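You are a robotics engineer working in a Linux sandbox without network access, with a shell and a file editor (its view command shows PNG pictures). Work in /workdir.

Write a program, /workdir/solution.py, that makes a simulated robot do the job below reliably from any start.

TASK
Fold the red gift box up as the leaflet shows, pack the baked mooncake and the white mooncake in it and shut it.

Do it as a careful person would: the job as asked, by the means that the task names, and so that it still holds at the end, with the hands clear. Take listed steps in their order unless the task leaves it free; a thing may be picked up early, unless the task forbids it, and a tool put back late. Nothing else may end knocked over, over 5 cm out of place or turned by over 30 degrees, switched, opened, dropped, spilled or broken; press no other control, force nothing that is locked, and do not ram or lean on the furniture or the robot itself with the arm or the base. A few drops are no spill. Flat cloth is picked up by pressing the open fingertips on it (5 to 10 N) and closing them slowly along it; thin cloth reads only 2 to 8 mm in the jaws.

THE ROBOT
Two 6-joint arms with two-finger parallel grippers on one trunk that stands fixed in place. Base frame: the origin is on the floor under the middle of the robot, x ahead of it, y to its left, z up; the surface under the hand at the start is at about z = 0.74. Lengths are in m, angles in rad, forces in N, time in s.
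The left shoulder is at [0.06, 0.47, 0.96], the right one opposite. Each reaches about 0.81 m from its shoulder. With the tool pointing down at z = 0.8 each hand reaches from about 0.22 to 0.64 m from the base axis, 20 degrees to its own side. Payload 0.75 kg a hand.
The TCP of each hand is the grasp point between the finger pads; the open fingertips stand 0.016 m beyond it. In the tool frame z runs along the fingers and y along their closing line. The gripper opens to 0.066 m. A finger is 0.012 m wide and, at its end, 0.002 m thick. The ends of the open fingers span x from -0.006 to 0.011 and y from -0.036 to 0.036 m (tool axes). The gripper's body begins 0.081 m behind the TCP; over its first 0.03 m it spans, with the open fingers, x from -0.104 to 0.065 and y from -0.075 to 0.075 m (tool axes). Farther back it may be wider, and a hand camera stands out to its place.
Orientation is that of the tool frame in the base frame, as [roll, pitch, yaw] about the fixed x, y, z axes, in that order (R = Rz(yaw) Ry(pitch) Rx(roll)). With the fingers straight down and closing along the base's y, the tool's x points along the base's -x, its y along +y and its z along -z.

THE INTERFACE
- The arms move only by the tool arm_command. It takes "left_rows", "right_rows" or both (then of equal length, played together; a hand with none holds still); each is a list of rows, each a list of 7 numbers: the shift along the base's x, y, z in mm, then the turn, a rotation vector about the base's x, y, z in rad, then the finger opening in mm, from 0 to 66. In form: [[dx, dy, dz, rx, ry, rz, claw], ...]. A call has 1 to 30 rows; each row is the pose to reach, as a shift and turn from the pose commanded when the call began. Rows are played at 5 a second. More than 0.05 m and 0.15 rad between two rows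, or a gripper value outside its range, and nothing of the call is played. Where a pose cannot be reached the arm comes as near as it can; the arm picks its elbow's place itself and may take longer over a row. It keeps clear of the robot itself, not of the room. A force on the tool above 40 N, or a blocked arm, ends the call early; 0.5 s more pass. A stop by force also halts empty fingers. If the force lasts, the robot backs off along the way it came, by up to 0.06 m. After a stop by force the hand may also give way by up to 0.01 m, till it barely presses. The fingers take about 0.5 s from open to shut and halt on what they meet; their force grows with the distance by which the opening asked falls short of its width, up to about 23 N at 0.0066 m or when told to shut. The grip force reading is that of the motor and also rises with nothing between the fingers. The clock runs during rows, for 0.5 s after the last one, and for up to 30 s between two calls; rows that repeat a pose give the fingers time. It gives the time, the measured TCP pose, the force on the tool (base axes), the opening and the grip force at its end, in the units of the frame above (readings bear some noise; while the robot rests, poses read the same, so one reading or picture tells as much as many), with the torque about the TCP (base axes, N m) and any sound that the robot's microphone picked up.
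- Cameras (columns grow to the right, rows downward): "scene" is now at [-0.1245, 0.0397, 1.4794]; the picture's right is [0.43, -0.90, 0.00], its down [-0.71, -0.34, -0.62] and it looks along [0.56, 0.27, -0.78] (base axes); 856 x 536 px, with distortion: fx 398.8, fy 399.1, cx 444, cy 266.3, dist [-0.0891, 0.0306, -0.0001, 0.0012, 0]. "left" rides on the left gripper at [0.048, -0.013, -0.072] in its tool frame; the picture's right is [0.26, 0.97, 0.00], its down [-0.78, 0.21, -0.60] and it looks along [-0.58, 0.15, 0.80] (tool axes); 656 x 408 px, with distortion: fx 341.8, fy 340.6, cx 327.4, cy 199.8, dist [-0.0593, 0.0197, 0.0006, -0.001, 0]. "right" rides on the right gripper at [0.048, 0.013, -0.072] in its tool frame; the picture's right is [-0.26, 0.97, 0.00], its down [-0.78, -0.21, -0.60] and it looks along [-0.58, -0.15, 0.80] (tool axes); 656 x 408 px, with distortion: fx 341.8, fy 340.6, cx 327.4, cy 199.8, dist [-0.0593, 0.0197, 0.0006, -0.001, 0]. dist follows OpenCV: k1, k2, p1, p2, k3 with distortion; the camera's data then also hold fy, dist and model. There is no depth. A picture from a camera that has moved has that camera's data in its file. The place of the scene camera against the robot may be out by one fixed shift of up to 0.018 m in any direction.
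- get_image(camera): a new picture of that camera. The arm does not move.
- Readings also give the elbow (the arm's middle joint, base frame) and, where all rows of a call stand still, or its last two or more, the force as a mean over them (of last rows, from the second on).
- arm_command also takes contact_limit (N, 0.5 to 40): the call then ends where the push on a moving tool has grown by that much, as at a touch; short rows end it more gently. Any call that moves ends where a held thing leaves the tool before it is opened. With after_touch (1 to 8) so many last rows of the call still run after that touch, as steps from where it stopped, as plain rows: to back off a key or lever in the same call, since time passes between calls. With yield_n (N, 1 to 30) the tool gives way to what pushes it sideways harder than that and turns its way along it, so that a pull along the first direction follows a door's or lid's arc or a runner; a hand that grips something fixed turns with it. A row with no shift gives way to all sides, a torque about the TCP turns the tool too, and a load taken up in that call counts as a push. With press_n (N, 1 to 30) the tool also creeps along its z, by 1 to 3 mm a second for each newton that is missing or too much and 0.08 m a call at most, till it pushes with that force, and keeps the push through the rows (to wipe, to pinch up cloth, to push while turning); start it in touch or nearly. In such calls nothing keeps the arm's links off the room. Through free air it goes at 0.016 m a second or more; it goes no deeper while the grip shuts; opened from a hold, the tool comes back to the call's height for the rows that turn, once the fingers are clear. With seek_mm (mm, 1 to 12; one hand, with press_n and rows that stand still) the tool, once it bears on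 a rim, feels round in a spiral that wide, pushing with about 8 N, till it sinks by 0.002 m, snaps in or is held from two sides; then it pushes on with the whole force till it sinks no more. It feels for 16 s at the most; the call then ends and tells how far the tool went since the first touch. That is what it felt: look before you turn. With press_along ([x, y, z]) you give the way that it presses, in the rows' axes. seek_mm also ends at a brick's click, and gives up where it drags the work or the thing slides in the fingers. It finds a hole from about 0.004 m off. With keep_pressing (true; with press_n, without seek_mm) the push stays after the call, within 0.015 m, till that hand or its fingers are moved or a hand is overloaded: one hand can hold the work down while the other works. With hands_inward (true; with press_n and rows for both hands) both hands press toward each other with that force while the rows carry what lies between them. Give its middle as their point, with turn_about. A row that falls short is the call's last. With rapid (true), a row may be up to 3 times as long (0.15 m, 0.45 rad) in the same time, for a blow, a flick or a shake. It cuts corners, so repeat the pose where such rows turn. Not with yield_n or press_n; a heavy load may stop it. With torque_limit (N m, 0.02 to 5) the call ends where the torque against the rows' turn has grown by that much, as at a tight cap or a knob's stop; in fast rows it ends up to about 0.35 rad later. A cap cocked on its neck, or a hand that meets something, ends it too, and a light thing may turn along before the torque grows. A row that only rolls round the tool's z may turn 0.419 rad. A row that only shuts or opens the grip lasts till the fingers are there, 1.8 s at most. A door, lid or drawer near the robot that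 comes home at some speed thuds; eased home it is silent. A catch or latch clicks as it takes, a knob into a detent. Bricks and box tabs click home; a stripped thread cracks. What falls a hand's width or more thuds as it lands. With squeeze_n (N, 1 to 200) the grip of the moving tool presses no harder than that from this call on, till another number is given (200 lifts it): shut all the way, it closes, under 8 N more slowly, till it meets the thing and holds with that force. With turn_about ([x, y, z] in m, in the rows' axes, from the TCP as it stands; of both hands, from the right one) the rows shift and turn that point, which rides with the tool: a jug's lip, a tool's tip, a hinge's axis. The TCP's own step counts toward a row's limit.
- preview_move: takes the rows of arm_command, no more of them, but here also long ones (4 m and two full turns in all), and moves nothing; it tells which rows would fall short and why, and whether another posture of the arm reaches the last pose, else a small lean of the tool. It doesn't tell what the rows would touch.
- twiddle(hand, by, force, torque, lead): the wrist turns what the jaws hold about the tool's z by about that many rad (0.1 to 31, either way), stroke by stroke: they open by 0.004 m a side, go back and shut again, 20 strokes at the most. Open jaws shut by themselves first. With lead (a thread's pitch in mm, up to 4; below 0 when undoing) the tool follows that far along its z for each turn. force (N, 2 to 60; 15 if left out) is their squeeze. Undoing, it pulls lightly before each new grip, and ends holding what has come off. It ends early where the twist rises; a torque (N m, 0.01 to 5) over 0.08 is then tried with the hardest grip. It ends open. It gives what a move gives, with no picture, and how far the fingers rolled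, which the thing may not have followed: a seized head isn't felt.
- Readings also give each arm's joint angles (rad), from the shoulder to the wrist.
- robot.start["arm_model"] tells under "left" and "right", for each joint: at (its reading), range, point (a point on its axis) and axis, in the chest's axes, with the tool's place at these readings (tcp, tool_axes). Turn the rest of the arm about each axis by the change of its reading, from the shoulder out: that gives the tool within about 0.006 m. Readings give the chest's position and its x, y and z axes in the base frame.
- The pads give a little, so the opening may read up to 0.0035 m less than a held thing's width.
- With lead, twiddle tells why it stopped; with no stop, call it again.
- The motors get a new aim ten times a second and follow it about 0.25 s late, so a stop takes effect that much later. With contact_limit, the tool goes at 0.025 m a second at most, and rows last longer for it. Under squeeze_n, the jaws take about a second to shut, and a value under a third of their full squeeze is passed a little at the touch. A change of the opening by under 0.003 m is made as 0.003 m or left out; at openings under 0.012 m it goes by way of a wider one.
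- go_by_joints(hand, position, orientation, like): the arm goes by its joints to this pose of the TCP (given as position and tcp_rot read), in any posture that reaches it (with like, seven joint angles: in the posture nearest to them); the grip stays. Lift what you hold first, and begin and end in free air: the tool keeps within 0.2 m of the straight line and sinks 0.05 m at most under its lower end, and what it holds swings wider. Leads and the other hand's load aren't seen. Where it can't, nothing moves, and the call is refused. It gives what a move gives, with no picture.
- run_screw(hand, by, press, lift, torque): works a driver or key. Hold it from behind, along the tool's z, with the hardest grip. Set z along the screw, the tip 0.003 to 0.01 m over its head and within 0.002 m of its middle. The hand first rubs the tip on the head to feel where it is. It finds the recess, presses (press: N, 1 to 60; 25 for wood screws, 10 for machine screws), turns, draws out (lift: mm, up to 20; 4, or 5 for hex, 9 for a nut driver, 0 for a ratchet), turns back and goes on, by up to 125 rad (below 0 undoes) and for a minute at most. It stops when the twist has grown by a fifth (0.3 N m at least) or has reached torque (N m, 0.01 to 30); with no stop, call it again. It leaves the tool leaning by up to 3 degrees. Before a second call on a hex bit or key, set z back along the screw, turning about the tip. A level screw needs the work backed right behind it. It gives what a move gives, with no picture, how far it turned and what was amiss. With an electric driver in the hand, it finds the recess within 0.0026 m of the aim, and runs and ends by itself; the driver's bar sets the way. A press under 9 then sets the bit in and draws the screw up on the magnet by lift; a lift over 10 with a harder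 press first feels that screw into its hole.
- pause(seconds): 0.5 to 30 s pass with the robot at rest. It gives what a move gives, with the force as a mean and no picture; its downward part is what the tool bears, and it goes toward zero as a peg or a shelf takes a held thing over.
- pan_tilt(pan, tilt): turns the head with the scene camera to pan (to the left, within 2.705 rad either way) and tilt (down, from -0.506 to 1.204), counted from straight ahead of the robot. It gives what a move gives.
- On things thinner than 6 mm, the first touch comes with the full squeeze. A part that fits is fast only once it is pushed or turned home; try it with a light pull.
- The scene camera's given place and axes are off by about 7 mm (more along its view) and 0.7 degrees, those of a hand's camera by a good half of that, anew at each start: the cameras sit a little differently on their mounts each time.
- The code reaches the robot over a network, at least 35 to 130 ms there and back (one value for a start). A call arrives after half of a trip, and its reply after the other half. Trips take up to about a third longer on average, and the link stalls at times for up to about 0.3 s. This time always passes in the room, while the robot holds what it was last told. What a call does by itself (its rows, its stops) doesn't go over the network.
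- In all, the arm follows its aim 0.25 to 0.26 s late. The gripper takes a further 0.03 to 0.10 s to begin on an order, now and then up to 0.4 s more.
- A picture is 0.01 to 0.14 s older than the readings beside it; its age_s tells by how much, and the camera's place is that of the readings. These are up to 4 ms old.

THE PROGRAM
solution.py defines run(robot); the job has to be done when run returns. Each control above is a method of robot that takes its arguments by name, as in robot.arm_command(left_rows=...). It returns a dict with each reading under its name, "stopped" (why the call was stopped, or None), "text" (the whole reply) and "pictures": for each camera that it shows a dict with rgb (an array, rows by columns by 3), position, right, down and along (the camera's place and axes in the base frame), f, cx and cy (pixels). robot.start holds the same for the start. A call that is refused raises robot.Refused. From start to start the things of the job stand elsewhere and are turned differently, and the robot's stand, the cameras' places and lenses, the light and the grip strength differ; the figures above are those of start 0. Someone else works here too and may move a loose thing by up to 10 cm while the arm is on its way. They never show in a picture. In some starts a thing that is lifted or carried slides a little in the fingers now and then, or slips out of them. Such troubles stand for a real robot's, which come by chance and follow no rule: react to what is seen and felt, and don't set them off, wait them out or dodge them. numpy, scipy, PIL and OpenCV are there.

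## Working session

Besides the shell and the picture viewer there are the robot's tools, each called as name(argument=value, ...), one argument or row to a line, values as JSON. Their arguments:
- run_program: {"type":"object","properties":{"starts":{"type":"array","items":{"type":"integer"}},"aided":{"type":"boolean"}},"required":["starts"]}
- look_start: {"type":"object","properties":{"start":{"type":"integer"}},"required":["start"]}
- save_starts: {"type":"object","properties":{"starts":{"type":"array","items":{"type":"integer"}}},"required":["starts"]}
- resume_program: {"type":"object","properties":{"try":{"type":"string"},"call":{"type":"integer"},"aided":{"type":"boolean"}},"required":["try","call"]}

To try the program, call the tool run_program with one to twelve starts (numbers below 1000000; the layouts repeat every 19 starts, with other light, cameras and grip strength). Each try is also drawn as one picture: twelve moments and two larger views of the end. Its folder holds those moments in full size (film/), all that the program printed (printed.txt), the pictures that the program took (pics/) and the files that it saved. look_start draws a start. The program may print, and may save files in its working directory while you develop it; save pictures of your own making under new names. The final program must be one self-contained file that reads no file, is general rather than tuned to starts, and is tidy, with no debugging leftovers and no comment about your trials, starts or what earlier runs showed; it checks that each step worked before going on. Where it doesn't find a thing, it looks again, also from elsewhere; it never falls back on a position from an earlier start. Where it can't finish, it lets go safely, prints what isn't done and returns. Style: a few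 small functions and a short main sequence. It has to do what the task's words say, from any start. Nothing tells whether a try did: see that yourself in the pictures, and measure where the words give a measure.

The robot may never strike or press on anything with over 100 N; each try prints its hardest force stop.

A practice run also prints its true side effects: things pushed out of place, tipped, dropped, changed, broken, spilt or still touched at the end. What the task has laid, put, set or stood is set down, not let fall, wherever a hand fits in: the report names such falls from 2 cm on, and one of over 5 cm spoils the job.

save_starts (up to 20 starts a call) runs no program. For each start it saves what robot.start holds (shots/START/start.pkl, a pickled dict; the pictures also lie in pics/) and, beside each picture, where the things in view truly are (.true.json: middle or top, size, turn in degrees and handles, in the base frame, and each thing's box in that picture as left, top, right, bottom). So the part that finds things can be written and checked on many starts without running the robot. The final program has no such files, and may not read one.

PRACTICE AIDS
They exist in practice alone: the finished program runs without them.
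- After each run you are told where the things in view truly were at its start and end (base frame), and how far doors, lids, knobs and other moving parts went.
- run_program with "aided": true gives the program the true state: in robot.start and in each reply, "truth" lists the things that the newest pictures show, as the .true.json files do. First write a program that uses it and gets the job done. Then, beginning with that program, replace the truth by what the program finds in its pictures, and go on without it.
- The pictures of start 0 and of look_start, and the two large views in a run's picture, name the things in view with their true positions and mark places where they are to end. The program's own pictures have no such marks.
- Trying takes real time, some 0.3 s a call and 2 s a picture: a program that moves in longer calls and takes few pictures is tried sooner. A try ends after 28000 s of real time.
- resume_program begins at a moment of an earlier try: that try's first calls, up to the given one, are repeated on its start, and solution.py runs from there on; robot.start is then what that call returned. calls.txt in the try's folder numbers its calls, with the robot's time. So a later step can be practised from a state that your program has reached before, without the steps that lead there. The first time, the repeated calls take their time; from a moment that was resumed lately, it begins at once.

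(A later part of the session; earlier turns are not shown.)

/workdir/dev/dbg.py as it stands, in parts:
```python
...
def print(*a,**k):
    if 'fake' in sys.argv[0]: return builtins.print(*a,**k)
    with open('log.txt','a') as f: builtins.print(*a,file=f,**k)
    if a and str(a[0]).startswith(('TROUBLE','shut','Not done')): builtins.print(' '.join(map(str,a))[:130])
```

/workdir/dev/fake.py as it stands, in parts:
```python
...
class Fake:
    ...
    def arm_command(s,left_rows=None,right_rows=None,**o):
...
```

```bash
cd /workdir; sed -n 1420,1720p solution.py | awk '/the cakes$/{exit} {print}'
```

```text
def roll_over(world, how, upright, end):
    """The way of a fingertip that rolls the front wall up and over while the other finger comes down behind it."""
    slant, finger, along = how
    hinge, path = world.hinge('front'), []
    out, side = hinge[:3, 0], hinge[:3, 1]
    front, bent = world.angles['front'], world.angles['top'] + world.angles['inner']
    stages = [(a, bent, 3 * (a - front) / (upright - front)) for a in np.arange(front - 8, upright, 8)]
    stages += [(upright, b, min(3 + (b - bent) / 10, 5)) for b in np.linspace(bent, end, int((end - bent) / 11) + 2)]
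    for front, bent, force in stages:
        top, total = np.interp(bent, (0, 105, 152, 180), (0, 92, 95, 58)), front + bent
        panel = world.box() @ fold({'front': front, 'top': top, 'inner': bent - top})['inner']
        tilt = np.interp(total, (60, 180, 250), (30, 15, 0))
        R = rot(side, tilt) @ rot(out, slant) @ lean(0, 0, bearing(finger * out))
        tip = apply(panel, (along, -148, 0))
        points = apply(inv(panel), tip + (FINGER - TIP) * (1, -finger, 1) @ R.T)
        tip -= panel[:3, 2] * points[abs(points[:, 1] + 134) < 25, 2].max()
        gap = (CARD / 2 + np.interp(total, (170, 210), (8, 0)) - (tip - hinge[:3, 3]) @ out) / np.cos(np.radians(tilt))
        gap = np.clip(gap, 45 if total < 180 else 0, 66)
        push = panel[:3, 2] * max(force, 0)
        push = push * (total < 235) - out * (push @ out) * (180 < total < 235)
        path.append((frame(R, tip - R @ (TIP - Y * finger * gap / 2)), gap, push))
    return path


def pinch_wall(world, arm, R):
    """Squeeze the foot of the inner wall out to the slots, rocking the hand to ease the tabs along and in."""
    def astride(gap, height, tilt=0):
        return fingertip(rot(world.box()[:3, 0], tilt) @ R, apply(world.box(), (0, gap / 2 - 53, height)))

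    arm.follow([(astride(31, 5), 31, -10 * Z)] * 2 + [(astride(31, 9), 31)], 5, squeeze_n=8)
    arm.follow([(astride(max(gap + 5, 9), 9), gap) for gap in (24, 21, 18, 15, 12, 9, 6, 0, 0, 0)], 8, squeeze_n=200)
    for tilt in (6, -6, 4, -7):
        arm.follow([(astride(9, 9, tilt), 0)] * 2, 4)
    arm.go(astride(9, 9, -3), 30, squeeze_n=200)
    arm.go(astride(9, 70), 30, pace=15)
    top = fingertip(R, apply(world.box(), (0, -46, 54)))
    arm.go(raised(top, 10), 0)
    arm.settle()
    arm.follow([(top,), (top, 0, -24 * Z), (top, 0, -24 * Z)], 6)
    arm.rise(40)


def lock_front(world):
    """Roll the front wall over its ears and press it down until both its tabs click into the bottom."""
    wall, clicks = family(['front']), world.clicks()

    def plan():
        moves = [Move(arm, roll_over(world, (slant, finger, 0), 90, 180), abs(slant) / 100, how=(slant, finger, 0))
                 for arm, slant, finger in product(world.arms, range(-30, 31, 10), (1, -1))]
        return pair(world, moves, wall + ['fear+', 'fear-'], holds(world, [(0, 30), (0, 40), (0, 20)]),
                    [{'front': 90, 'top': 45}, {'front': 90, 'top': 90}], 'lock the front wall')

    for _ in range(4):
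        move, holder = station(world, TWO_HANDS_Y, plan)
        arm, R = move.arm, move.path[-1][0][:3, :3]
        world.park(arm)
        hold(world, holder, 15)
        world.handled = wall
        if world.angles['front'] < 75:
            world.travel(arm, frame(p=12 * world.hinge('front')[:3, 0] + 30 * Z) @ move.path[0][0], 66)
            world.check(arm)
            path = roll_over(world, move.how, 90, 150)
            arm.go(*path[0], pace=12)
            arm.follow(path, 6, squeeze_n=10)
        else:
            world.travel(arm, fingertip(R, apply(world.box(), (0, -40, 70))), 40)
        pinch_wall(world, arm, R)
        holder.arm.rise(70)
        world.loosen(3, 1)
        world.locked = world.clicks() >= clicks + 2
        for name, angle in zip(wall + ['side+', 'side-', 'fear+', 'fear-'], (89.5, 85, 94, 91, 91, 89.6, 89.6)):
            world.expect(name, angle, 0 if world.locked else 3)
        if world.locked:
            world.handled = []
            return world.inspect(arm)
        world.inspect(arm, *wall)
    raise Trouble('the front wall does not lock')


def lid_angles(world, total):
    """The back wall's and the lid's angles when the lid is pushed to this angle to the table."""
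    back = min(total - max(world.angles['lid'], 0), 89)
    return {'back': back, 'lid': total - back}


def touching(world, name, angles, R, spot, finger=0, gap=0):
    """The pose with this fingertip at a spot of the lid or flap, and the finger just touching its outside."""
    panel, ends = world.panel(name, angles), np.array(PANELS[name][3])[:, 1]
    T = frame(R, apply(panel, (0, spot, 0)) - R @ (TIP + Y * finger * gap / 2))
    _, along, depth = apply(inv(panel), hull(T, gap)[len(BODY):]).T
    return frame(p=-panel[:3, 2] * depth[(ends.min() < along) & (along < ends.max() + 2)].max()) @ T, gap


def with_wall_hold(world, moves, what):
    """The left hand's best move at the lid, and a press on the front wall by the right one, leaning well away."""
    point, obstacles = apply(world.box(), (0, -47, 54.3)), world.obstacles(list(PANELS))
    holders = [Move(world.right, [(fingertip(world.box()[:3, :3] @ lean(-90, tilt, 0), point), 0)], (58 - tilt) / 20)
               for tilt in (58, 53, 48)]
    return best(world, moves, obstacles, what), best(world, holders, obstacles, 'hold the box')


def push_lid(world, move, holder):
    """Push the lid along the move's path; the holding hand pushes back, lest the box tip over toward it."""
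    (T, gap, *_), behind = move.path[0], world.box()[:3, 1]
    world.park(move.arm)
    hold(world, holder, 22)
    world.travel(move.arm, frame(p=40 * behind) @ T, gap)
    move.arm.go(frame(p=12 * behind) @ T, pace=15)
    move.arm.settle()
    world.handled = ['back', 'lid']
    move.arm.follow(move.path[:4], 8)
    holder.arm.go(push=5.5 * behind - 22 * Z, pace=4)
    move.arm.follow(move.path[4:], 8)


def wing_grips(world):
    moves = []
    for arm, (s, wing), flip, tilt in product(world.arms, ((1, 'wing+'), (-1, 'wing-')), (0, 180), (0, 15, -15)):
        R = world.panel(wing)[:3, :3] @ rot(Z, tilt) @ rot(Y, -90 * s) @ rot(Z, 90 + flip)
        points = [apply(world.panel(wing, {'back': angle}), (103 * s, 153, CARD / 2)) for angle in range(0, 49, 8)]
        moves.append(Move(arm, [(frame(R, point - R @ TIP), 24) for point in points], abs(tilt) / 100))
    return pair(world, moves, family(['back']), holds(world, [(0, 15), (0, 5), (0, 25)]), [{'back': 48}], 'lift the lid')


def lift_lid(world):
    """Take the flat lid by a wing and lift it so far that a finger gets under it afterwards."""
    move, holder = station(world, LID_Y, lambda: wing_grips(world))
    arm, path = move.arm, [T for T, _ in move.path]
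    world.park(arm)
    hold(world, holder, 15)
    world.travel(arm, raised(path[0], 45), 24)
    world.handled = ['back']
    arm.go(path[0], pace=10)
    arm.follow([(path[0], 0)] * 3, 20, squeeze_n=8)
    arm.follow([(T,) for T in path[1:]], 8)
    arm.follow([(path[4],), (path[2],), (path[2], 24), (path[2],), (raised(path[2], 60),)], 12, squeeze_n=200)
    world.expect('back', 14, 6)
    return holder.arm


def lid_pushes(world):
    totals = np.linspace(world.angles['back'] + world.angles['lid'], 99, 16)
    moves = [Move(world.left, [touching(world, 'lid', lid_angles(world, total),
                                        world.box()[:3, :3] @ lean(azimuth, 49 - total / 7, azimuth + flip), 188) for total in totals],
                  abs(azimuth - 90) / 200) for azimuth, flip in product((70, 90, 110, 130), (90, -90))]
    return with_wall_hold(world, moves, 'raise the back wall')


def stand_back(world):
    """Push the lid at its far end until the back wall stands against its ears."""
    move, holder = station(world, LID_Y, lambda: lid_pushes(world))
    push_lid(world, move, holder)
    world.robot.pause(seconds=3)
    move.arm.follow(move.path[:4:-1], 15)
    holder.arm.go(push=-10 * Z)
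    move.arm.go(frame(p=55 * world.box()[:3, 1]) @ move.arm.aim, pace=15)
    world.expect('back', 42, 6)
    return holder.arm


def raise_back(world):
    for _ in range(6):
        if world.angles['back'] > 33:
            return
        arm = lift_lid(world) if slope(world, 'back', 145) < 8 else stand_back(world)
        arm.rise(70)
        world.expect('lid', 1, 4)
        world.loosen(3, 1)
        world.inspect(arm, 'back', 'lid')
    raise Trouble('the back wall does not stay up')


def astride_lid(world, how, total, reach=1.0):
    """One fingertip on the lid at this angle; once the lid is low enough, the other one backs the box from behind.
    With less reach the fingers lie closer together, near the lid's hinge."""
    slant, finger = how
    R = world.box()[:3, :3] @ rot(X, -np.interp(total, (148, 184), (41, 6.5))) @ rot(Y, slant) @ lean(0, 0, -90 * finger)
    spot = np.interp(total, (85, 138, 148, 184), (186, 156, 161, 166))
    return touching(world, 'lid', lid_angles(world, total), R, 107 + reach * (spot - 107), finger, 8 + 58 * reach)


def tuck_flap(world, move, helper, R, bend):
    """Bend the flap in against the finger behind the box, and lead its edge down behind the front wall."""
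    arm, behind, force, down = move.arm, world.box()[:3, 1], 6.0, -move.arm.push[2]

    def on_flap(back, total, flap):
        return touching(world, 'flap', {'back': back, 'lid': total - back, 'flap': flap}, R, 225)

    def both(*stages):
        why = arm.play([(*astride_lid(world, move.how, low), -down * Z - push * behind) for low, *_, push in stages],
                       [(*on_flap(*angles), push * behind) for _, *angles, push in stages])
        if why:
            raise Trouble(f'the arms stopped short: {why}')

    flap = world.angles['flap']
    over = on_flap(90, AJAR - 2, flap - 32)[0]
    helper.follow([(helper.aim,), (frame(p=8 * Z - 45 * behind) @ helper.aim,), (frame(p=-35 * behind) @ over,), (over,)], 14)
    both(*np.linspace((AJAR, 90, AJAR - 2, flap - 26, 0), (AJAR + 1, 90, AJAR, 80, 3), 8))
    bent, lowered = (AJAR + 1, 84, AJAR + 3, bend), (160, 89, 158, bend - 4)
    both(*np.linspace((AJAR + 1, 90, AJAR, 80, 3), (*bent, force), 6))
    for _ in range(4):
        miss = (helper.aim - helper.pose() - arm.aim + arm.pose())[:3, 3] @ behind
        if miss < 1.5:
            break
        force += min(miss, 4)
        both(*[(*bent, force)] * 2)
    both(*np.linspace((*bent, force), (*lowered, 0.7 * force), 8))
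    for _ in range(3):
        miss = (arm.pose() - arm.aim)[2, 3]
        if miss < 1:
            break
        down += min(miss, 3)
        both(*[(*lowered, 0.7 * force)] * 2)
    both(*np.linspace((*lowered, 0.7 * force), (163, 89, 157, 70, 0), 4))
    helper.go(frame(p=30 * Z - 30 * behind) @ helper.aim, pace=15)


def lid_closers(world):
    """A lid that has been bent before is pushed at its hinge till the back wall is up, lest its wings catch on the ears."""
    start, bent = min(world.angles['back'] + world.angles['lid'], 135), world.angles['lid'] > 15
    upright = min(world.angles['lid'] + 92, AJAR - 2)
    stages = ([*np.linspace((start, 0), (upright, 0), 10), *np.linspace((upright, 0.1), (AJAR, 1), 8)] if bent
              else np.linspace((start, 1), (AJAR, 1), 16))
    pushes = [np.interp(total, (start, 140), (0, 1)) * (-2.5 * world.box()[:3, 1] - 6 * reach * Z) for total, reach in stages]
    moves = [Move(world.left, [(*astride_lid(world, how, *stage), push) for stage, push in zip(stages, pushes)],
                  abs(how[0]) / 100, how=how) for how in product((0, -12, 12), (1, -1))]
    return with_wall_hold(world, moves, 'shut the lid')


def lower_lid(world):
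    """Push the lid down; the other hand first holds the front wall, then tucks the flap in behind it."""
    move, holder = station(world, LID_Y, lambda: lid_closers(world))
    arm = move.arm
    push_lid(world, move, holder)
    for bend in (112, 118, 124):
        arm.insist(-Z, 12)
        tuck_flap(world, move, holder.arm, holder.path[0][0][:3, :3], bend)
        arm.go(*astride_lid(world, move.how, 172), -7 * Z, pace=5)
        if (arm.pose() - arm.aim)[2, 3] < 7:
            break
        arm.go(*move.path[-1], pace=5)
        world.expect('flap', 60, 5)
    else:
        raise Trouble('the flap does not go in behind the front wall')
    arm.follow([(*astride_lid(world, move.how, total), -4 * Z) for total in (176, 180.5)], 5)
    arm.insist(-Z, 10)
    arm.follow([(frame(p=up * Z + back * world.box()[:3, 1]) @ arm.aim, 66) for up, back in ((10, 10), (60, 20), (100, 40))], 10)
    world.loosen(5, 2)
    world.park(arm)
    return holder.arm


def stays_shut(world, arm):
    """Whether the box looks shut. Till then the hands keep clear of a lid that has sprung open again."""
    def expect(*angles):
        for name, angle in zip(('back', 'lid', 'flap'), angles):
            world.expect(name, angle, 3)

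    expect(46, 38, 60)
    world.robot.pause(seconds=6)
    for _ in world.tour(arm, (), 3):
        expect(88, 94, 84)
        if world.look(arm):
            return world.angles['back'] + world.angles['lid'] > 174
        expect(46, 38, 60)
    return False


def shut_lid(world):
    for _ in range(3):
        arm = lower_lid(world)
        if stays_shut(world, arm):
            return
        world.inspect(arm, 'back', 'lid', 'flap')
    raise Trouble('the lid does not stay shut')
```

```bash
cd /workdir; ls runs/110_start81/pics | grep png | tail -n 16 | tr '\n' ' '; cat dev/mont.py; cat dev/dbg.py
```

```text
465_right.png 470_left.png 475_left.png 479_left.png 482_right.png 490_right.png 498_right.png 503_left.png 506_right.png 519_right.png 522_left.png 527_left.png 529_left.png 533_right.png 548_scene.png 550_left.png import sys,glob,cv2,numpy as np
# mont.py rundir [last N] [cols]
d=sys.argv[1]; n=int(sys.argv[2]) if len(sys.argv)>2 else 6; cols=int(sys.argv[3]) if len(sys.argv)>3 else 3
fs=sorted(f for f in glob.glob(d+'/pics/*.png') if '/000_' not in f)
fs=fs[-n:] if len(sys.argv)<5 else fs[int(sys.argv[4]):int(sys.argv[4])+n]
ims=[]
for f in fs:
    im=cv2.imread(f)
    if 'scene' in f: im=cv2.resize(im[100:372,210:647],(656,408),interpolation=cv2.INTER_CUBIC)
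    else: im=cv2.rotate(im,cv2.ROTATE_180)
    im=(255*(im/255)**0.75).astype(np.uint8)
    cv2.putText(im,f.split('/')[-1][:-4],(5,20),0,0.6,(0,255,255),2); ims.append(im)
while len(ims)%cols: ims.append(ims[0]*0)
cv2.imwrite('/tmp/a.png',np.vstack([np.hstack(ims[i:i+cols]) for i in range(0,len(ims),cols)]))
import pickle,time
np.set_printoptions(precision=1,suppress=True,linewidth=200)
NAMES={'front wall':'front','wall top':'top','inner wall':'inner','back wall':'back','lid':'lid','lid flap':'flap'}
for a_,b_ in (('right','+'),('left','-')):
    NAMES.update({a_+' side':'side'+b_,a_+' front ear':'fear'+b_,a_+' back ear':'bear'+b_,a_+' lid wing':'wing'+b_})
def truth(o):
    t={x['name'].replace('red gift box','').strip():x for x in o.get('truth') or []}
    return {NAMES[k]:v['now'] for k,v in t.items() if 'now' in v and k in NAMES}, t.get('')
def astr(a): return ' '.join(f'{k}={v:.0f}' for k,v in sorted(a.items()) if abs(v)>1.5 and not (a.get('top',0)>80 and a.get('inner',0)>84 and k[:3] in ('fro','top','inn','sid','fea','bea','win') and -7<v-90<(11 if k[0]=='w' else 7)))
def tstr(o):
    a,b=truth(o)
    return astr(a)+(f" box {np.array(b['centre'])*1000} {b['yaw']:.0f} t{b['tilt']}" if b else '')
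NPIC=[0]; SKIM=[]
def DEBUG(w,arm,view,box,fit,spread=None,unsure=()):
    NPIC[0]+=1
    pickle.dump((view.picture,box,spread,dict(w.angles),dict(w.doubt),unsure,truth(arm.reply)[0]),open(f'look{NPIC[0]:03d}.pkl','wb'))
    if fit is None: print('look',NPIC[0],'none mis %.2f'%w.misfit); return
    if fit.share<0.75 or w.misfit>0.04: print('look',NPIC[0],arm.side[0],'n',fit.count,'share %.2f mis %.2f'%(fit.share,w.misfit),'step',fit.step[:3],np.degrees(fit.step[3:]),astr(fit.angles))
    cv2.imwrite(f'look{NPIC[0]:03d}.jpg',draw(view,fit.box,fit.angles,fit.info,1,str(NPIC[0]))[...,::-1])
def tip(side,gap): return np.array([3.7,side*gap/2,16.3])
def rep(w,arm,tag='',s=1):
    B=inv(w.box()); T=B@arm.pose(); A=B@arm.aim
    print(tag,arm.side[0],'tip',apply(T,tip(s,arm.opening)),'err',T[:3,3]-A[:3,3],'gap %.0f'%arm.opening,'F',np.array(arm.reply[arm.side+'_wrist_force']),'|',tstr(arm.reply))
def save(w,name='w.pkl'):
    pickle.dump(({k:v for k,v in w.__dict__.items() if k not in('robot','left','right','place','arms','lens')},[{k:v for k,v in a.__dict__.items() if k not in('robot','reply','error','lens','other')} for a in (w.left,w.right)]),open(name,'wb'))
def load(robot,path):
    w=World(robot); d,arms=pickle.load(open(path,'rb')); d.pop('spare',0); w.state[:]=d.pop('state'); w.__dict__.update(d)
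    for a,d in zip((w.left,w.right),arms): a.lost=False; a.__dict__.update(d)
    w.locked=w.locked or FIRST>10
    return w
def start_from_truth(robot):
    w=World(robot); b=truth(robot.start)[1]
    w.place[:]=b['centre'][0]*1000,b['centre'][1]*1000,np.radians(b['yaw']); w.loosen(3,1)
    return w
def NOTE(what,*moves):
    t='  plan '+what
    for m in moves:
        R=m.path[0][0][:3,:3]
        t+=' | %s cost %.2f tilt %.0f az %.0f cam %.0f'%(m.arm.side[0],m.cost,np.degrees(np.arccos(-R[2,2])),np.degrees(np.arctan2(-R[1,2],-R[0,2])),np.degrees(np.arctan2(R[1,0],R[0,0])))
    print(t)
EDGES=[195,295,195,245,295,195,245,295,295,245,245,245,295,295,245,295,295,245,295]
RIGHTS=[-350,-300,-350,-400,-250,-300,-300,-250,-250,-300,-400,-400,-250,-250,-350,-450,-450,-400,-250]
def SOUND(arm):
    t=[l for l in arm.reply['text'].split('\n') if any(k in l.lower() for k in ('sound','click','heard','microphone'))]
    if t: print('SOUND',t,[k for k in arm.reply if 'sound' in k or 'hear' in k])
    return t
def DEBUGPIC(view):
    NPIC[0]+=1
    pickle.dump((view.picture,view.pose),open(f'pic{NPIC[0]:03d}.pkl','wb'))
def fine(o,names=('front','top','inner','fear+','fear-','side+','side-')):
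    a=truth(o)[0]; s=' '.join(f'{k}={a[k]:.1f}' for k in names if k in a)
    if all(k in a for k in ('front','top','inner')): s+=' tab %s'%apply(fold(a)['inner'],(45,-161.8,CARD/2))[1:].round(2).tolist()
    return s
def CAKE_TRUTH(o,name):
    return next((np.array(x['centre'])*1000 for x in o.get('truth') or [] if x['name']==name+' mooncake'),None)
FIRST,LAST,STATE=0,99,None
def BEGIN(w):
    return (load(w.robot,STATE),FIRST) if STATE else (w,0)
def MARK(w,i):
    save(w,f'w{i}.pkl'); t=w.robot.pause(seconds=0.5+i/100)['time_s']
    print('==',i,STEPS[i][0].__name__,*STEPS[i][1:],'t=%.0f'%t,'cpu %.0f'%time.process_time(),'wall %.0f'%(time.time()-T0))
    return i<=LAST
T0=time.time()
_run=run
def run(robot):
    if STATE: robot.start['pictures']={s:robot.get_image(camera=s)['pictures'][s] for s in ('left','right')}
    _run(robot)

import builtins,sys
def print(*a,**k):
    if 'fake' in sys.argv[0]: return builtins.print(*a,**k)
    with open('log.txt','a') as f: builtins.print(*a,file=f,**k)
    if a and str(a[0]).startswith(('TROUBLE','shut','Not done')): builtins.print(' '.join(map(str,a))[:130])
```

```bash
cd /workdir; python3 dev/mont.py runs/110_start81 9 3
```

```text
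(no output)
```

View /tmp/a.png

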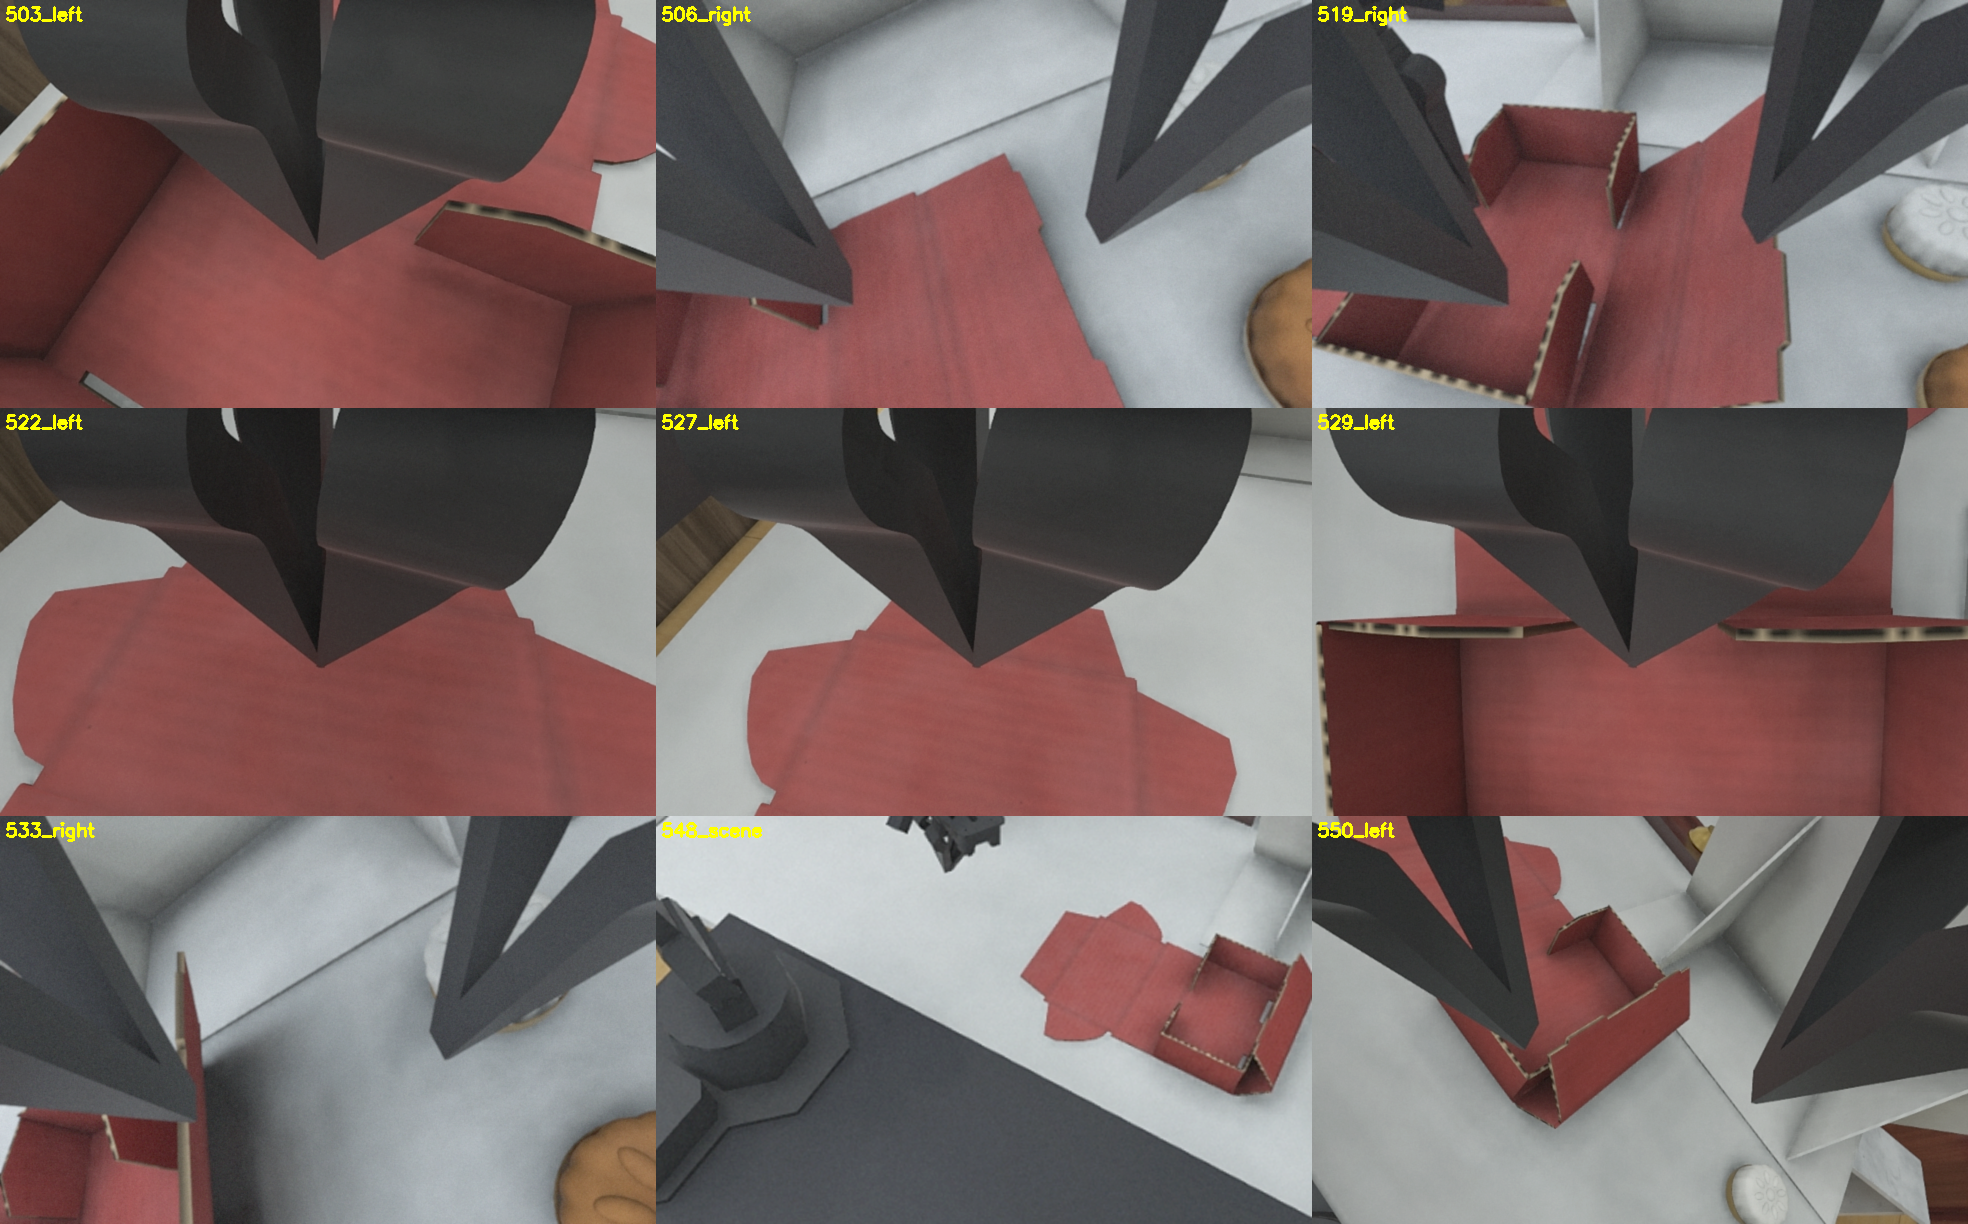

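```bash
cd /workdir; cat > solution.py <<'E'
def run(robot):
    s=robot.start
    print(s['stopped']); print(s['text'][:1500])
E
```

```text
(no output)
```

resume_program(
  try="110_start81",
  call=485,
  aided=true,
)

```text
start 81: the program ran to its end; ended at 1031 s after 0 calls; force stops 0; side effects: gift box is still touched; gift box front is still touched; gift box inner is still touched; picture: runs/111_start81/film.png
truly, at the start (base frame, m): red gift box middle [0.353, 0.338, 0.741], turned -92.0 degrees; baked mooncake middle [0.35, 0.093, 0.755], turned -165.0 degrees; red gift box inside top [0.354, 0.338, 0.743], turned -92.0 degrees; white mooncake middle [0.372, -0.035, 0.755], turned -83.0 degrees; red gift box right front ear middle [0.272, 0.234, 0.741], turned to -0.0 degrees (shut 90.0, open 0.0); red gift box right side middle [0.349, 0.231, 0.741], turned to -0.0 degrees (shut 90.0, open 0.0); red gift box left side middle [0.356, 0.446, 0.741], turned to -0.0 degrees (shut 90.0, open 0.0); red gift box front wall middle [0.275, 0.341, 0.741], turned to -0.0 degrees (shut 90.0, open 0.0); red gift box back wall middle [0.43, 0.336, 0.741], turned to -0.0 degrees (shut 90.0, open 0.0); red gift box right back ear middle [0.426, 0.229, 0.741], turned to 0.0 degrees (shut 90.0, open 0.0); red gift box left front ear middle [0.279, 0.448, 0.741], turned to -0.0 degrees (shut 90.0, open 0.0); red gift box left back ear middle [0.433, 0.443, 0.741], turned to 0.0 degrees (shut 90.0, open 0.0); red gift box wall top middle [0.247, 0.342, 0.741], turned to -0.0 degrees (shut 90.0, open 0.0); red gift box inner wall middle [0.218, 0.343, 0.741], turned to -0.0 degrees (shut 90.0, open 0.0); red gift box lid middle [0.502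, 0.334, 0.741], turned to -0.0 degrees (shut 90.0, open 0.0); red gift box left lid wing middle [0.507, 0.428, 0.741], turned to 0.0 degrees (shut 90.0, open 0.0)
truly, at the end (base frame, m): red gift box middle [0.392, 0.042, 0.741], turned 1.0 degrees; baked mooncake middle [0.339, -0.187, 0.755], turned -165.0 degrees; red gift box inside top [0.392, 0.043, 0.743], turned 1.0 degrees; white mooncake middle [0.435, -0.189, 0.755], turned -84.0 degrees; red gift box inner wall middle [0.392, 0.011, 0.771], turned to 48.8 degrees (shut 90.0, open 0.0); red gift box wall top middle [0.393, -0.006, 0.792], turned to 96.8 degrees (shut 90.0, open 0.0); red gift box front wall middle [0.393, -0.01, 0.767], turned to 90.4 degrees (shut 90.0, open 0.0); red gift box back wall middle [0.39, 0.119, 0.742], turned to 0.4 degrees (shut 90.0, open 0.0); red gift box right back ear middle [0.443, 0.09, 0.767], turned to 91.8 degrees (shut 90.0, open 0.0); red gift box left back ear middle [0.338, 0.088, 0.767], turned to 91.6 degrees (shut 90.0, open 0.0); red gift box left front ear middle [0.341, -0.008, 0.767], turned to 89.9 degrees (shut 90.0, open 0.0); red gift box right side middle [0.473, 0.044, 0.767], turned to 90.2 degrees (shut 90.0, open 0.0); red gift box left side middle [0.31, 0.04, 0.767], turned to 90.2 degrees (shut 90.0, open 0.0); red gift box lid middle [0.388, 0.191, 0.742], turned to -0.0 degrees (shut 90.0, open 0.0); red gift box right lid wing middle [0.482, 0.196, 0.742], turned to 0.2 degrees (shut 90.0, open 0.0); red gift box left lid wing middle [0.293, 0.191, 0.742], turned to 0.2 degrees (shut 90.0, open 0.0)
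truly, parts that move: red gift box right front ear turns from 90 (shut) to 0 (open) degrees: -0 at the start, -77.5 to 164.9 on the way, 89.9 at the end; red gift box right side turns from 90 (shut) to 0 (open) degrees: -0 at the start, -0 to 160.7 on the way, 90.2 at the end; red gift box left side turns from 90 (shut) to 0 (open) degrees: -0 at the start, -0 to 159.3 on the way, 90.2 at the end; red gift box front wall turns from 90 (shut) to 0 (open) degrees: -0 at the start, -0.2 to 90.5 on the way, 90.4 at the end; red gift box back wall turns from 90 (shut) to 0 (open) degrees: -0 at the start, -0 to 0.5 on the way, 0.4 at the end; red gift box right back ear turns from 90 (shut) to 0 (open) degrees: 0 at the start, -77.4 to 164.4 on the way, 91.8 at the end; red gift box left front ear turns from 90 (shut) to 0 (open) degrees: -0 at the start, -73.2 to 165.1 on the way, 89.9 at the end; red gift box left back ear turns from 90 (shut) to 0 (open) degrees: 0 at the start, -73.1 to 163.4 on the way, 91.6 at the end
stopped in row 21 (right hand): the held thing left the tool; the commanded pose is now the measured one
time_s: 1030.7
left_position: [0.3922, 0.0946, 0.7568]
left_tcp_rot: [-3.127, -0.695, -1.749]
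left_wrist_force: [-2.6, 2.4, 3.0]
left_ft_torque: [-0.05, -0.04, 0.05]
left_finger_gap: 0.0
left_gripper_force: 18.7
left_joint angles: [0.616, 0.726, 0.0, 1.74, 1.148, 0.681, 1.079]
left_elbow: [0.2591, 0.3289, 1.1449]
right_position: [0.3945, 0.0067, 0.7804]
right_tcp_rot: [3.105, 0.047, -3.058]
right_wrist_force: [-3.1, -4.4, -0.1]
right_ft_torque: [0.08, -0.01, 0.02]
right_finger_gap: 0.0281
right_gripper_force: 3.9
right_joint angles: [0.963, 1.004, 0.0, 0.878, -0.014, 1.203, 0.883]
right_elbow: [0.2232, -0.236, 1.0709]
right joints allow a turn about the tool's z of: [2.094, -3.84]
chest position: [-0.0001, -0.0001, 0.96]
chest axes: [[1.0, 0.0, 0.0001], [0.0, 1.0, 0.0], [-0.0001, 0.0, 1.0]]
head pan, tilt: [0.55, 1.054]
stopped in row 21 (right hand): the held thing left the tool; the commanded pose is now the measured one
```

```bash
cd /workdir; cat > solution.py <<'E'
def run(robot):
    s=robot.arm_command(left_rows=[[0,0,-3,0,0,0,0],[0,0,-6,0,0,0,0]])
    print(s['stopped']); print(s['text'][:200], '...', s['text'][-200:])
    s=robot.arm_command(right_rows=[[0,0,-1,0,0,0,28],[0,0,-2,0,0,0,27]],squeeze_n=10)
    print(s['stopped']); print(s['text'][:200], '...', s['text'][-200:])
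E
grep -n "left the tool" dev/*.py; cat runs/11[01]_start81/calls.txt | grep -i "refus" | head
```

```text
dev/arm.py:194:            if why and ('left the tool' not in why or self.laden or self.other.play(self.other.steps([held], 8))):
```

resume_program(
  try="110_start81",
  call=485,
)

```text
start 81: the program ran to its end; ended at 1033 s after 2 calls; force stops 0; side effects: gift box front is still touched; gift box inner is still touched; picture: runs/112_start81/film.png
truly, at the start (base frame, m): red gift box middle [0.353, 0.338, 0.741], turned -92.0 degrees; baked mooncake middle [0.35, 0.093, 0.755], turned -165.0 degrees; red gift box inside top [0.354, 0.338, 0.743], turned -92.0 degrees; white mooncake middle [0.372, -0.035, 0.755], turned -83.0 degrees; red gift box right front ear middle [0.272, 0.234, 0.741], turned to -0.0 degrees (shut 90.0, open 0.0); red gift box right side middle [0.349, 0.231, 0.741], turned to -0.0 degrees (shut 90.0, open 0.0); red gift box left side middle [0.356, 0.446, 0.741], turned to -0.0 degrees (shut 90.0, open 0.0); red gift box front wall middle [0.275, 0.341, 0.741], turned to -0.0 degrees (shut 90.0, open 0.0); red gift box back wall middle [0.43, 0.336, 0.741], turned to -0.0 degrees (shut 90.0, open 0.0); red gift box right back ear middle [0.426, 0.229, 0.741], turned to 0.0 degrees (shut 90.0, open 0.0); red gift box left front ear middle [0.279, 0.448, 0.741], turned to -0.0 degrees (shut 90.0, open 0.0); red gift box left back ear middle [0.433, 0.443, 0.741], turned to 0.0 degrees (shut 90.0, open 0.0); red gift box wall top middle [0.247, 0.342, 0.741], turned to -0.0 degrees (shut 90.0, open 0.0); red gift box inner wall middle [0.218, 0.343, 0.741], turned to -0.0 degrees (shut 90.0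, open 0.0); red gift box lid middle [0.502, 0.334, 0.741], turned to -0.0 degrees (shut 90.0, open 0.0); red gift box left lid wing middle [0.507, 0.428, 0.741], turned to 0.0 degrees (shut 90.0, open 0.0)
truly, at the end (base frame, m): red gift box middle [0.392, 0.042, 0.741], turned 1.0 degrees; baked mooncake middle [0.339, -0.187, 0.755], turned -165.0 degrees; red gift box inside top [0.392, 0.044, 0.743], turned 1.0 degrees; white mooncake middle [0.435, -0.189, 0.755], turned -84.0 degrees; red gift box inner wall middle [0.392, 0.01, 0.771], turned to 50.3 degrees (shut 90.0, open 0.0); red gift box wall top middle [0.393, -0.007, 0.792], turned to 96.3 degrees (shut 90.0, open 0.0); red gift box front wall middle [0.393, -0.01, 0.767], turned to 88.4 degrees (shut 90.0, open 0.0); red gift box back wall middle [0.39, 0.119, 0.742], turned to 0.0 degrees (shut 90.0, open 0.0); red gift box right back ear middle [0.444, 0.09, 0.767], turned to 91.8 degrees (shut 90.0, open 0.0); red gift box left back ear middle [0.338, 0.089, 0.767], turned to 91.5 degrees (shut 90.0, open 0.0); red gift box right side middle [0.473, 0.044, 0.767], turned to 90.2 degrees (shut 90.0, open 0.0); red gift box left side middle [0.31, 0.041, 0.767], turned to 90.2 degrees (shut 90.0, open 0.0); red gift box lid middle [0.389, 0.191, 0.742], turned to -0.0 degrees (shut 90.0, open 0.0); red gift box left lid wing middle [0.295, 0.192, 0.742], turned to 0.2 degrees (shut 90.0, open 0.0); red gift box lid flap middle [0.388, 0.259, 0.742], turned to 0.1 degrees (shut 90.0, open 0.0); altar set leaflet middle [0.591, -0.08, 0.873], turned 90.0 degrees
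truly, parts that move: red gift box right front ear turns from 90 (shut) to 0 (open) degrees: -0 at the start, -0 to -0 on the way, -0 at the end; red gift box right side turns from 90 (shut) to 0 (open) degrees: -0 at the start, -0 to 90.2 on the way, 90.2 at the end; red gift box left side turns from 90 (shut) to 0 (open) degrees: -0 at the start, -0 to 90.2 on the way, 90.2 at the end; red gift box front wall turns from 90 (shut) to 0 (open) degrees: -0 at the start, -0 to 90.4 on the way, 88.4 at the end; red gift box back wall turns from 90 (shut) to 0 (open) degrees: -0 at the start, -0 to 0.4 on the way, 0 at the end; red gift box right back ear turns from 90 (shut) to 0 (open) degrees: 0 at the start, 0 to 91.8 on the way, 91.8 at the end; red gift box left front ear turns from 90 (shut) to 0 (open) degrees: -0 at the start, -0 to 89.9 on the way, 89.5 at the end; red gift box left back ear turns from 90 (shut) to 0 (open) degrees: 0 at the start, 0 to 91.6 on the way, 91.5 at the end
stopped in row 1 (right hand): the held thing left the tool; the commanded pose is now the measured one
time_s: 1031.7
left_position: [0.3925, 0.0943, 0.757]
left_tcp_rot: [-3.121, -0.696, -1.754]
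left_wrist_force: [-1.9, 1.3, -0.6]
left_ft_torque: [-0.03, 0.01, 0.04]
left_finger_gap: 0.0
left_gripper_f ... 6]
chest axes: [[1.0, 0.0, 0.0], [0.0, 1.0, 0.0], [0.0, 0.0, 1.0]]
head pan, tilt: [0.55, 1.054]
stopped in row 1 (right hand): the held thing left the tool; the commanded pose is now the measured one
stopped in row 2 (right hand): the held thing left the tool; the commanded pose is now the measured one
time_s: 1033.2
left_position: [0.3925, 0.0942, 0.757]
left_tcp_rot: [-3.121, -0.696, -1.754]
left_wrist_force: [0.2, 0.3, 0.1]
left_ft_torque: [-0.04, -0.03, 0.05]
left_finger_gap: 0.0
left_gripper_fo ... 6]
chest axes: [[1.0, 0.0, 0.0], [0.0, 1.0, 0.0], [0.0, 0.0, 1.0]]
head pan, tilt: [0.55, 1.054]
stopped in row 2 (right hand): the held thing left the tool; the commanded pose is now the measured one
```

```bash
cd /workdir/dev; cp -r /workdir/dev /workdir/dev_bak_110; sed -n 176,200p arm.py; grep -n "\.play(" *.py; grep -n "laden" *.py; grep -n -B2 -A8 "if fit and unsure" vis.py; cat ed.py; cat sum.sh
```

```text
    def play(self, steps, beside=None, **options):
        """One call with these steps, and those beside them for the other arm; gives why it stopped short, if it did."""
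        rows = {arm.side + '_rows': arm.rows(own) for arm, own in ((self, steps), (self.other, beside)) if own}
        reply = self.robot.arm_command(**rows, **options)
        why = reply['stopped'] or 'out of reach' * ('out of reach' in reply['text'])
        if why: print('   STOP',self.side,why[:90],[np.array(reply[s+'_position'])*1000 for s in ('left','right')])  #D
        self.clicks += str(reply.get('heard')).count('click')
        for arm in (self, self.other):
            arm.take(reply)
            if why:
                arm.halted()
        return why

    def follow(self, path, pace=8, **options):
        steps, held = self.steps(path, pace), (self.other.aim, None, self.other.push)
        while steps:
            why = self.play(steps[:26], **options)
            if why and ('left the tool' not in why or self.laden or self.other.play(self.other.steps([held], 8))):
                raise Trouble(f'the {self.side} arm stopped short: {why}')
            steps = self.steps(steps[int(re.search(r'row (\d+)', why + ' row 26')[1]):], pace * 2) if why else steps[26:]

    def go(self, T=None, gap=None, push=None, pace=30, **options):
        self.follow([(self.aim if T is None else T, gap, push)], pace, **options)

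arm.py:193:            why = self.play(steps[:26], **options)
arm.py:194:            if why and ('left the tool' not in why or self.laden or self.other.play(self.other.steps([held], 8))):
steps.py:677:        why = arm.play([(*astride_lid(world, move.how, low), -down * Z - push * behind) for low, *_, push in stages],
arm.py:96:        self.laden = False                 # whether it carries a cake
arm.py:194:            if why and ('left the tool' not in why or self.laden or self.other.play(self.other.steps([held], 8))):
cakes.py:96:    arm.laden = True
cakes.py:102:    arm.laden = False
main.py:40:        arm.laden, arm.gap = False, arm.opening
152-        if fit and fit.share > 0.8 - 0.03 * seed:
153-            break
154:    if fit and unsure:
155-        angles = dict(fit.angles)
156-        for i, names in enumerate([unsure] if 'inner' in unsure else product(unsure)):
157-            angles.update(scan_hinges(view, fit.box, angles, names, family(unsure[i + len(names):])))
158-        start = np.r_[np.linalg.solve(np.linalg.cholesky(spread), fit.step), np.zeros(len(doubt))]
159-        fit = fit_box(view, box, spread, angles, {**doubt, **{n: 1 if n == 'inner' else 6 for n in unsure}}, (8, 5, 3, 3), start)
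160-    return fit
161-
162-
def sub(path, pairs):
    s=open('/workdir/dev/'+path).read()
    for a,b in pairs:
        assert s.count(a)==1,(path,a,s.count(a))
        s=s.replace(a,b)
    open('/workdir/dev/'+path,'w').write(s)
def cut(path,start,end,new):
    s=open('/workdir/dev/'+path).read(); i=s.index(start); j=s.index(end,i) if end else len(s)
    open('/workdir/dev/'+path,'w').write(s[:i]+new+s[j:])
#!/bin/bash
# sum.sh RUN : troubles and step times
for d in /workdir/runs/$1_start*; do echo "--- $(basename $d) $(grep -E '^==' $d/log.txt | awk '{for(i=1;i<=NF;i++) if($i ~ /^t=/) printf "%s ", substr($i,3)}')"; awk '/^==/{s=$2} /TROUBLE|Not done|^shut|Traceback|surprise|STOP|arrive/{print s": "substr($0,1,150)}' $d/log.txt | head -${2:-7}; done
```

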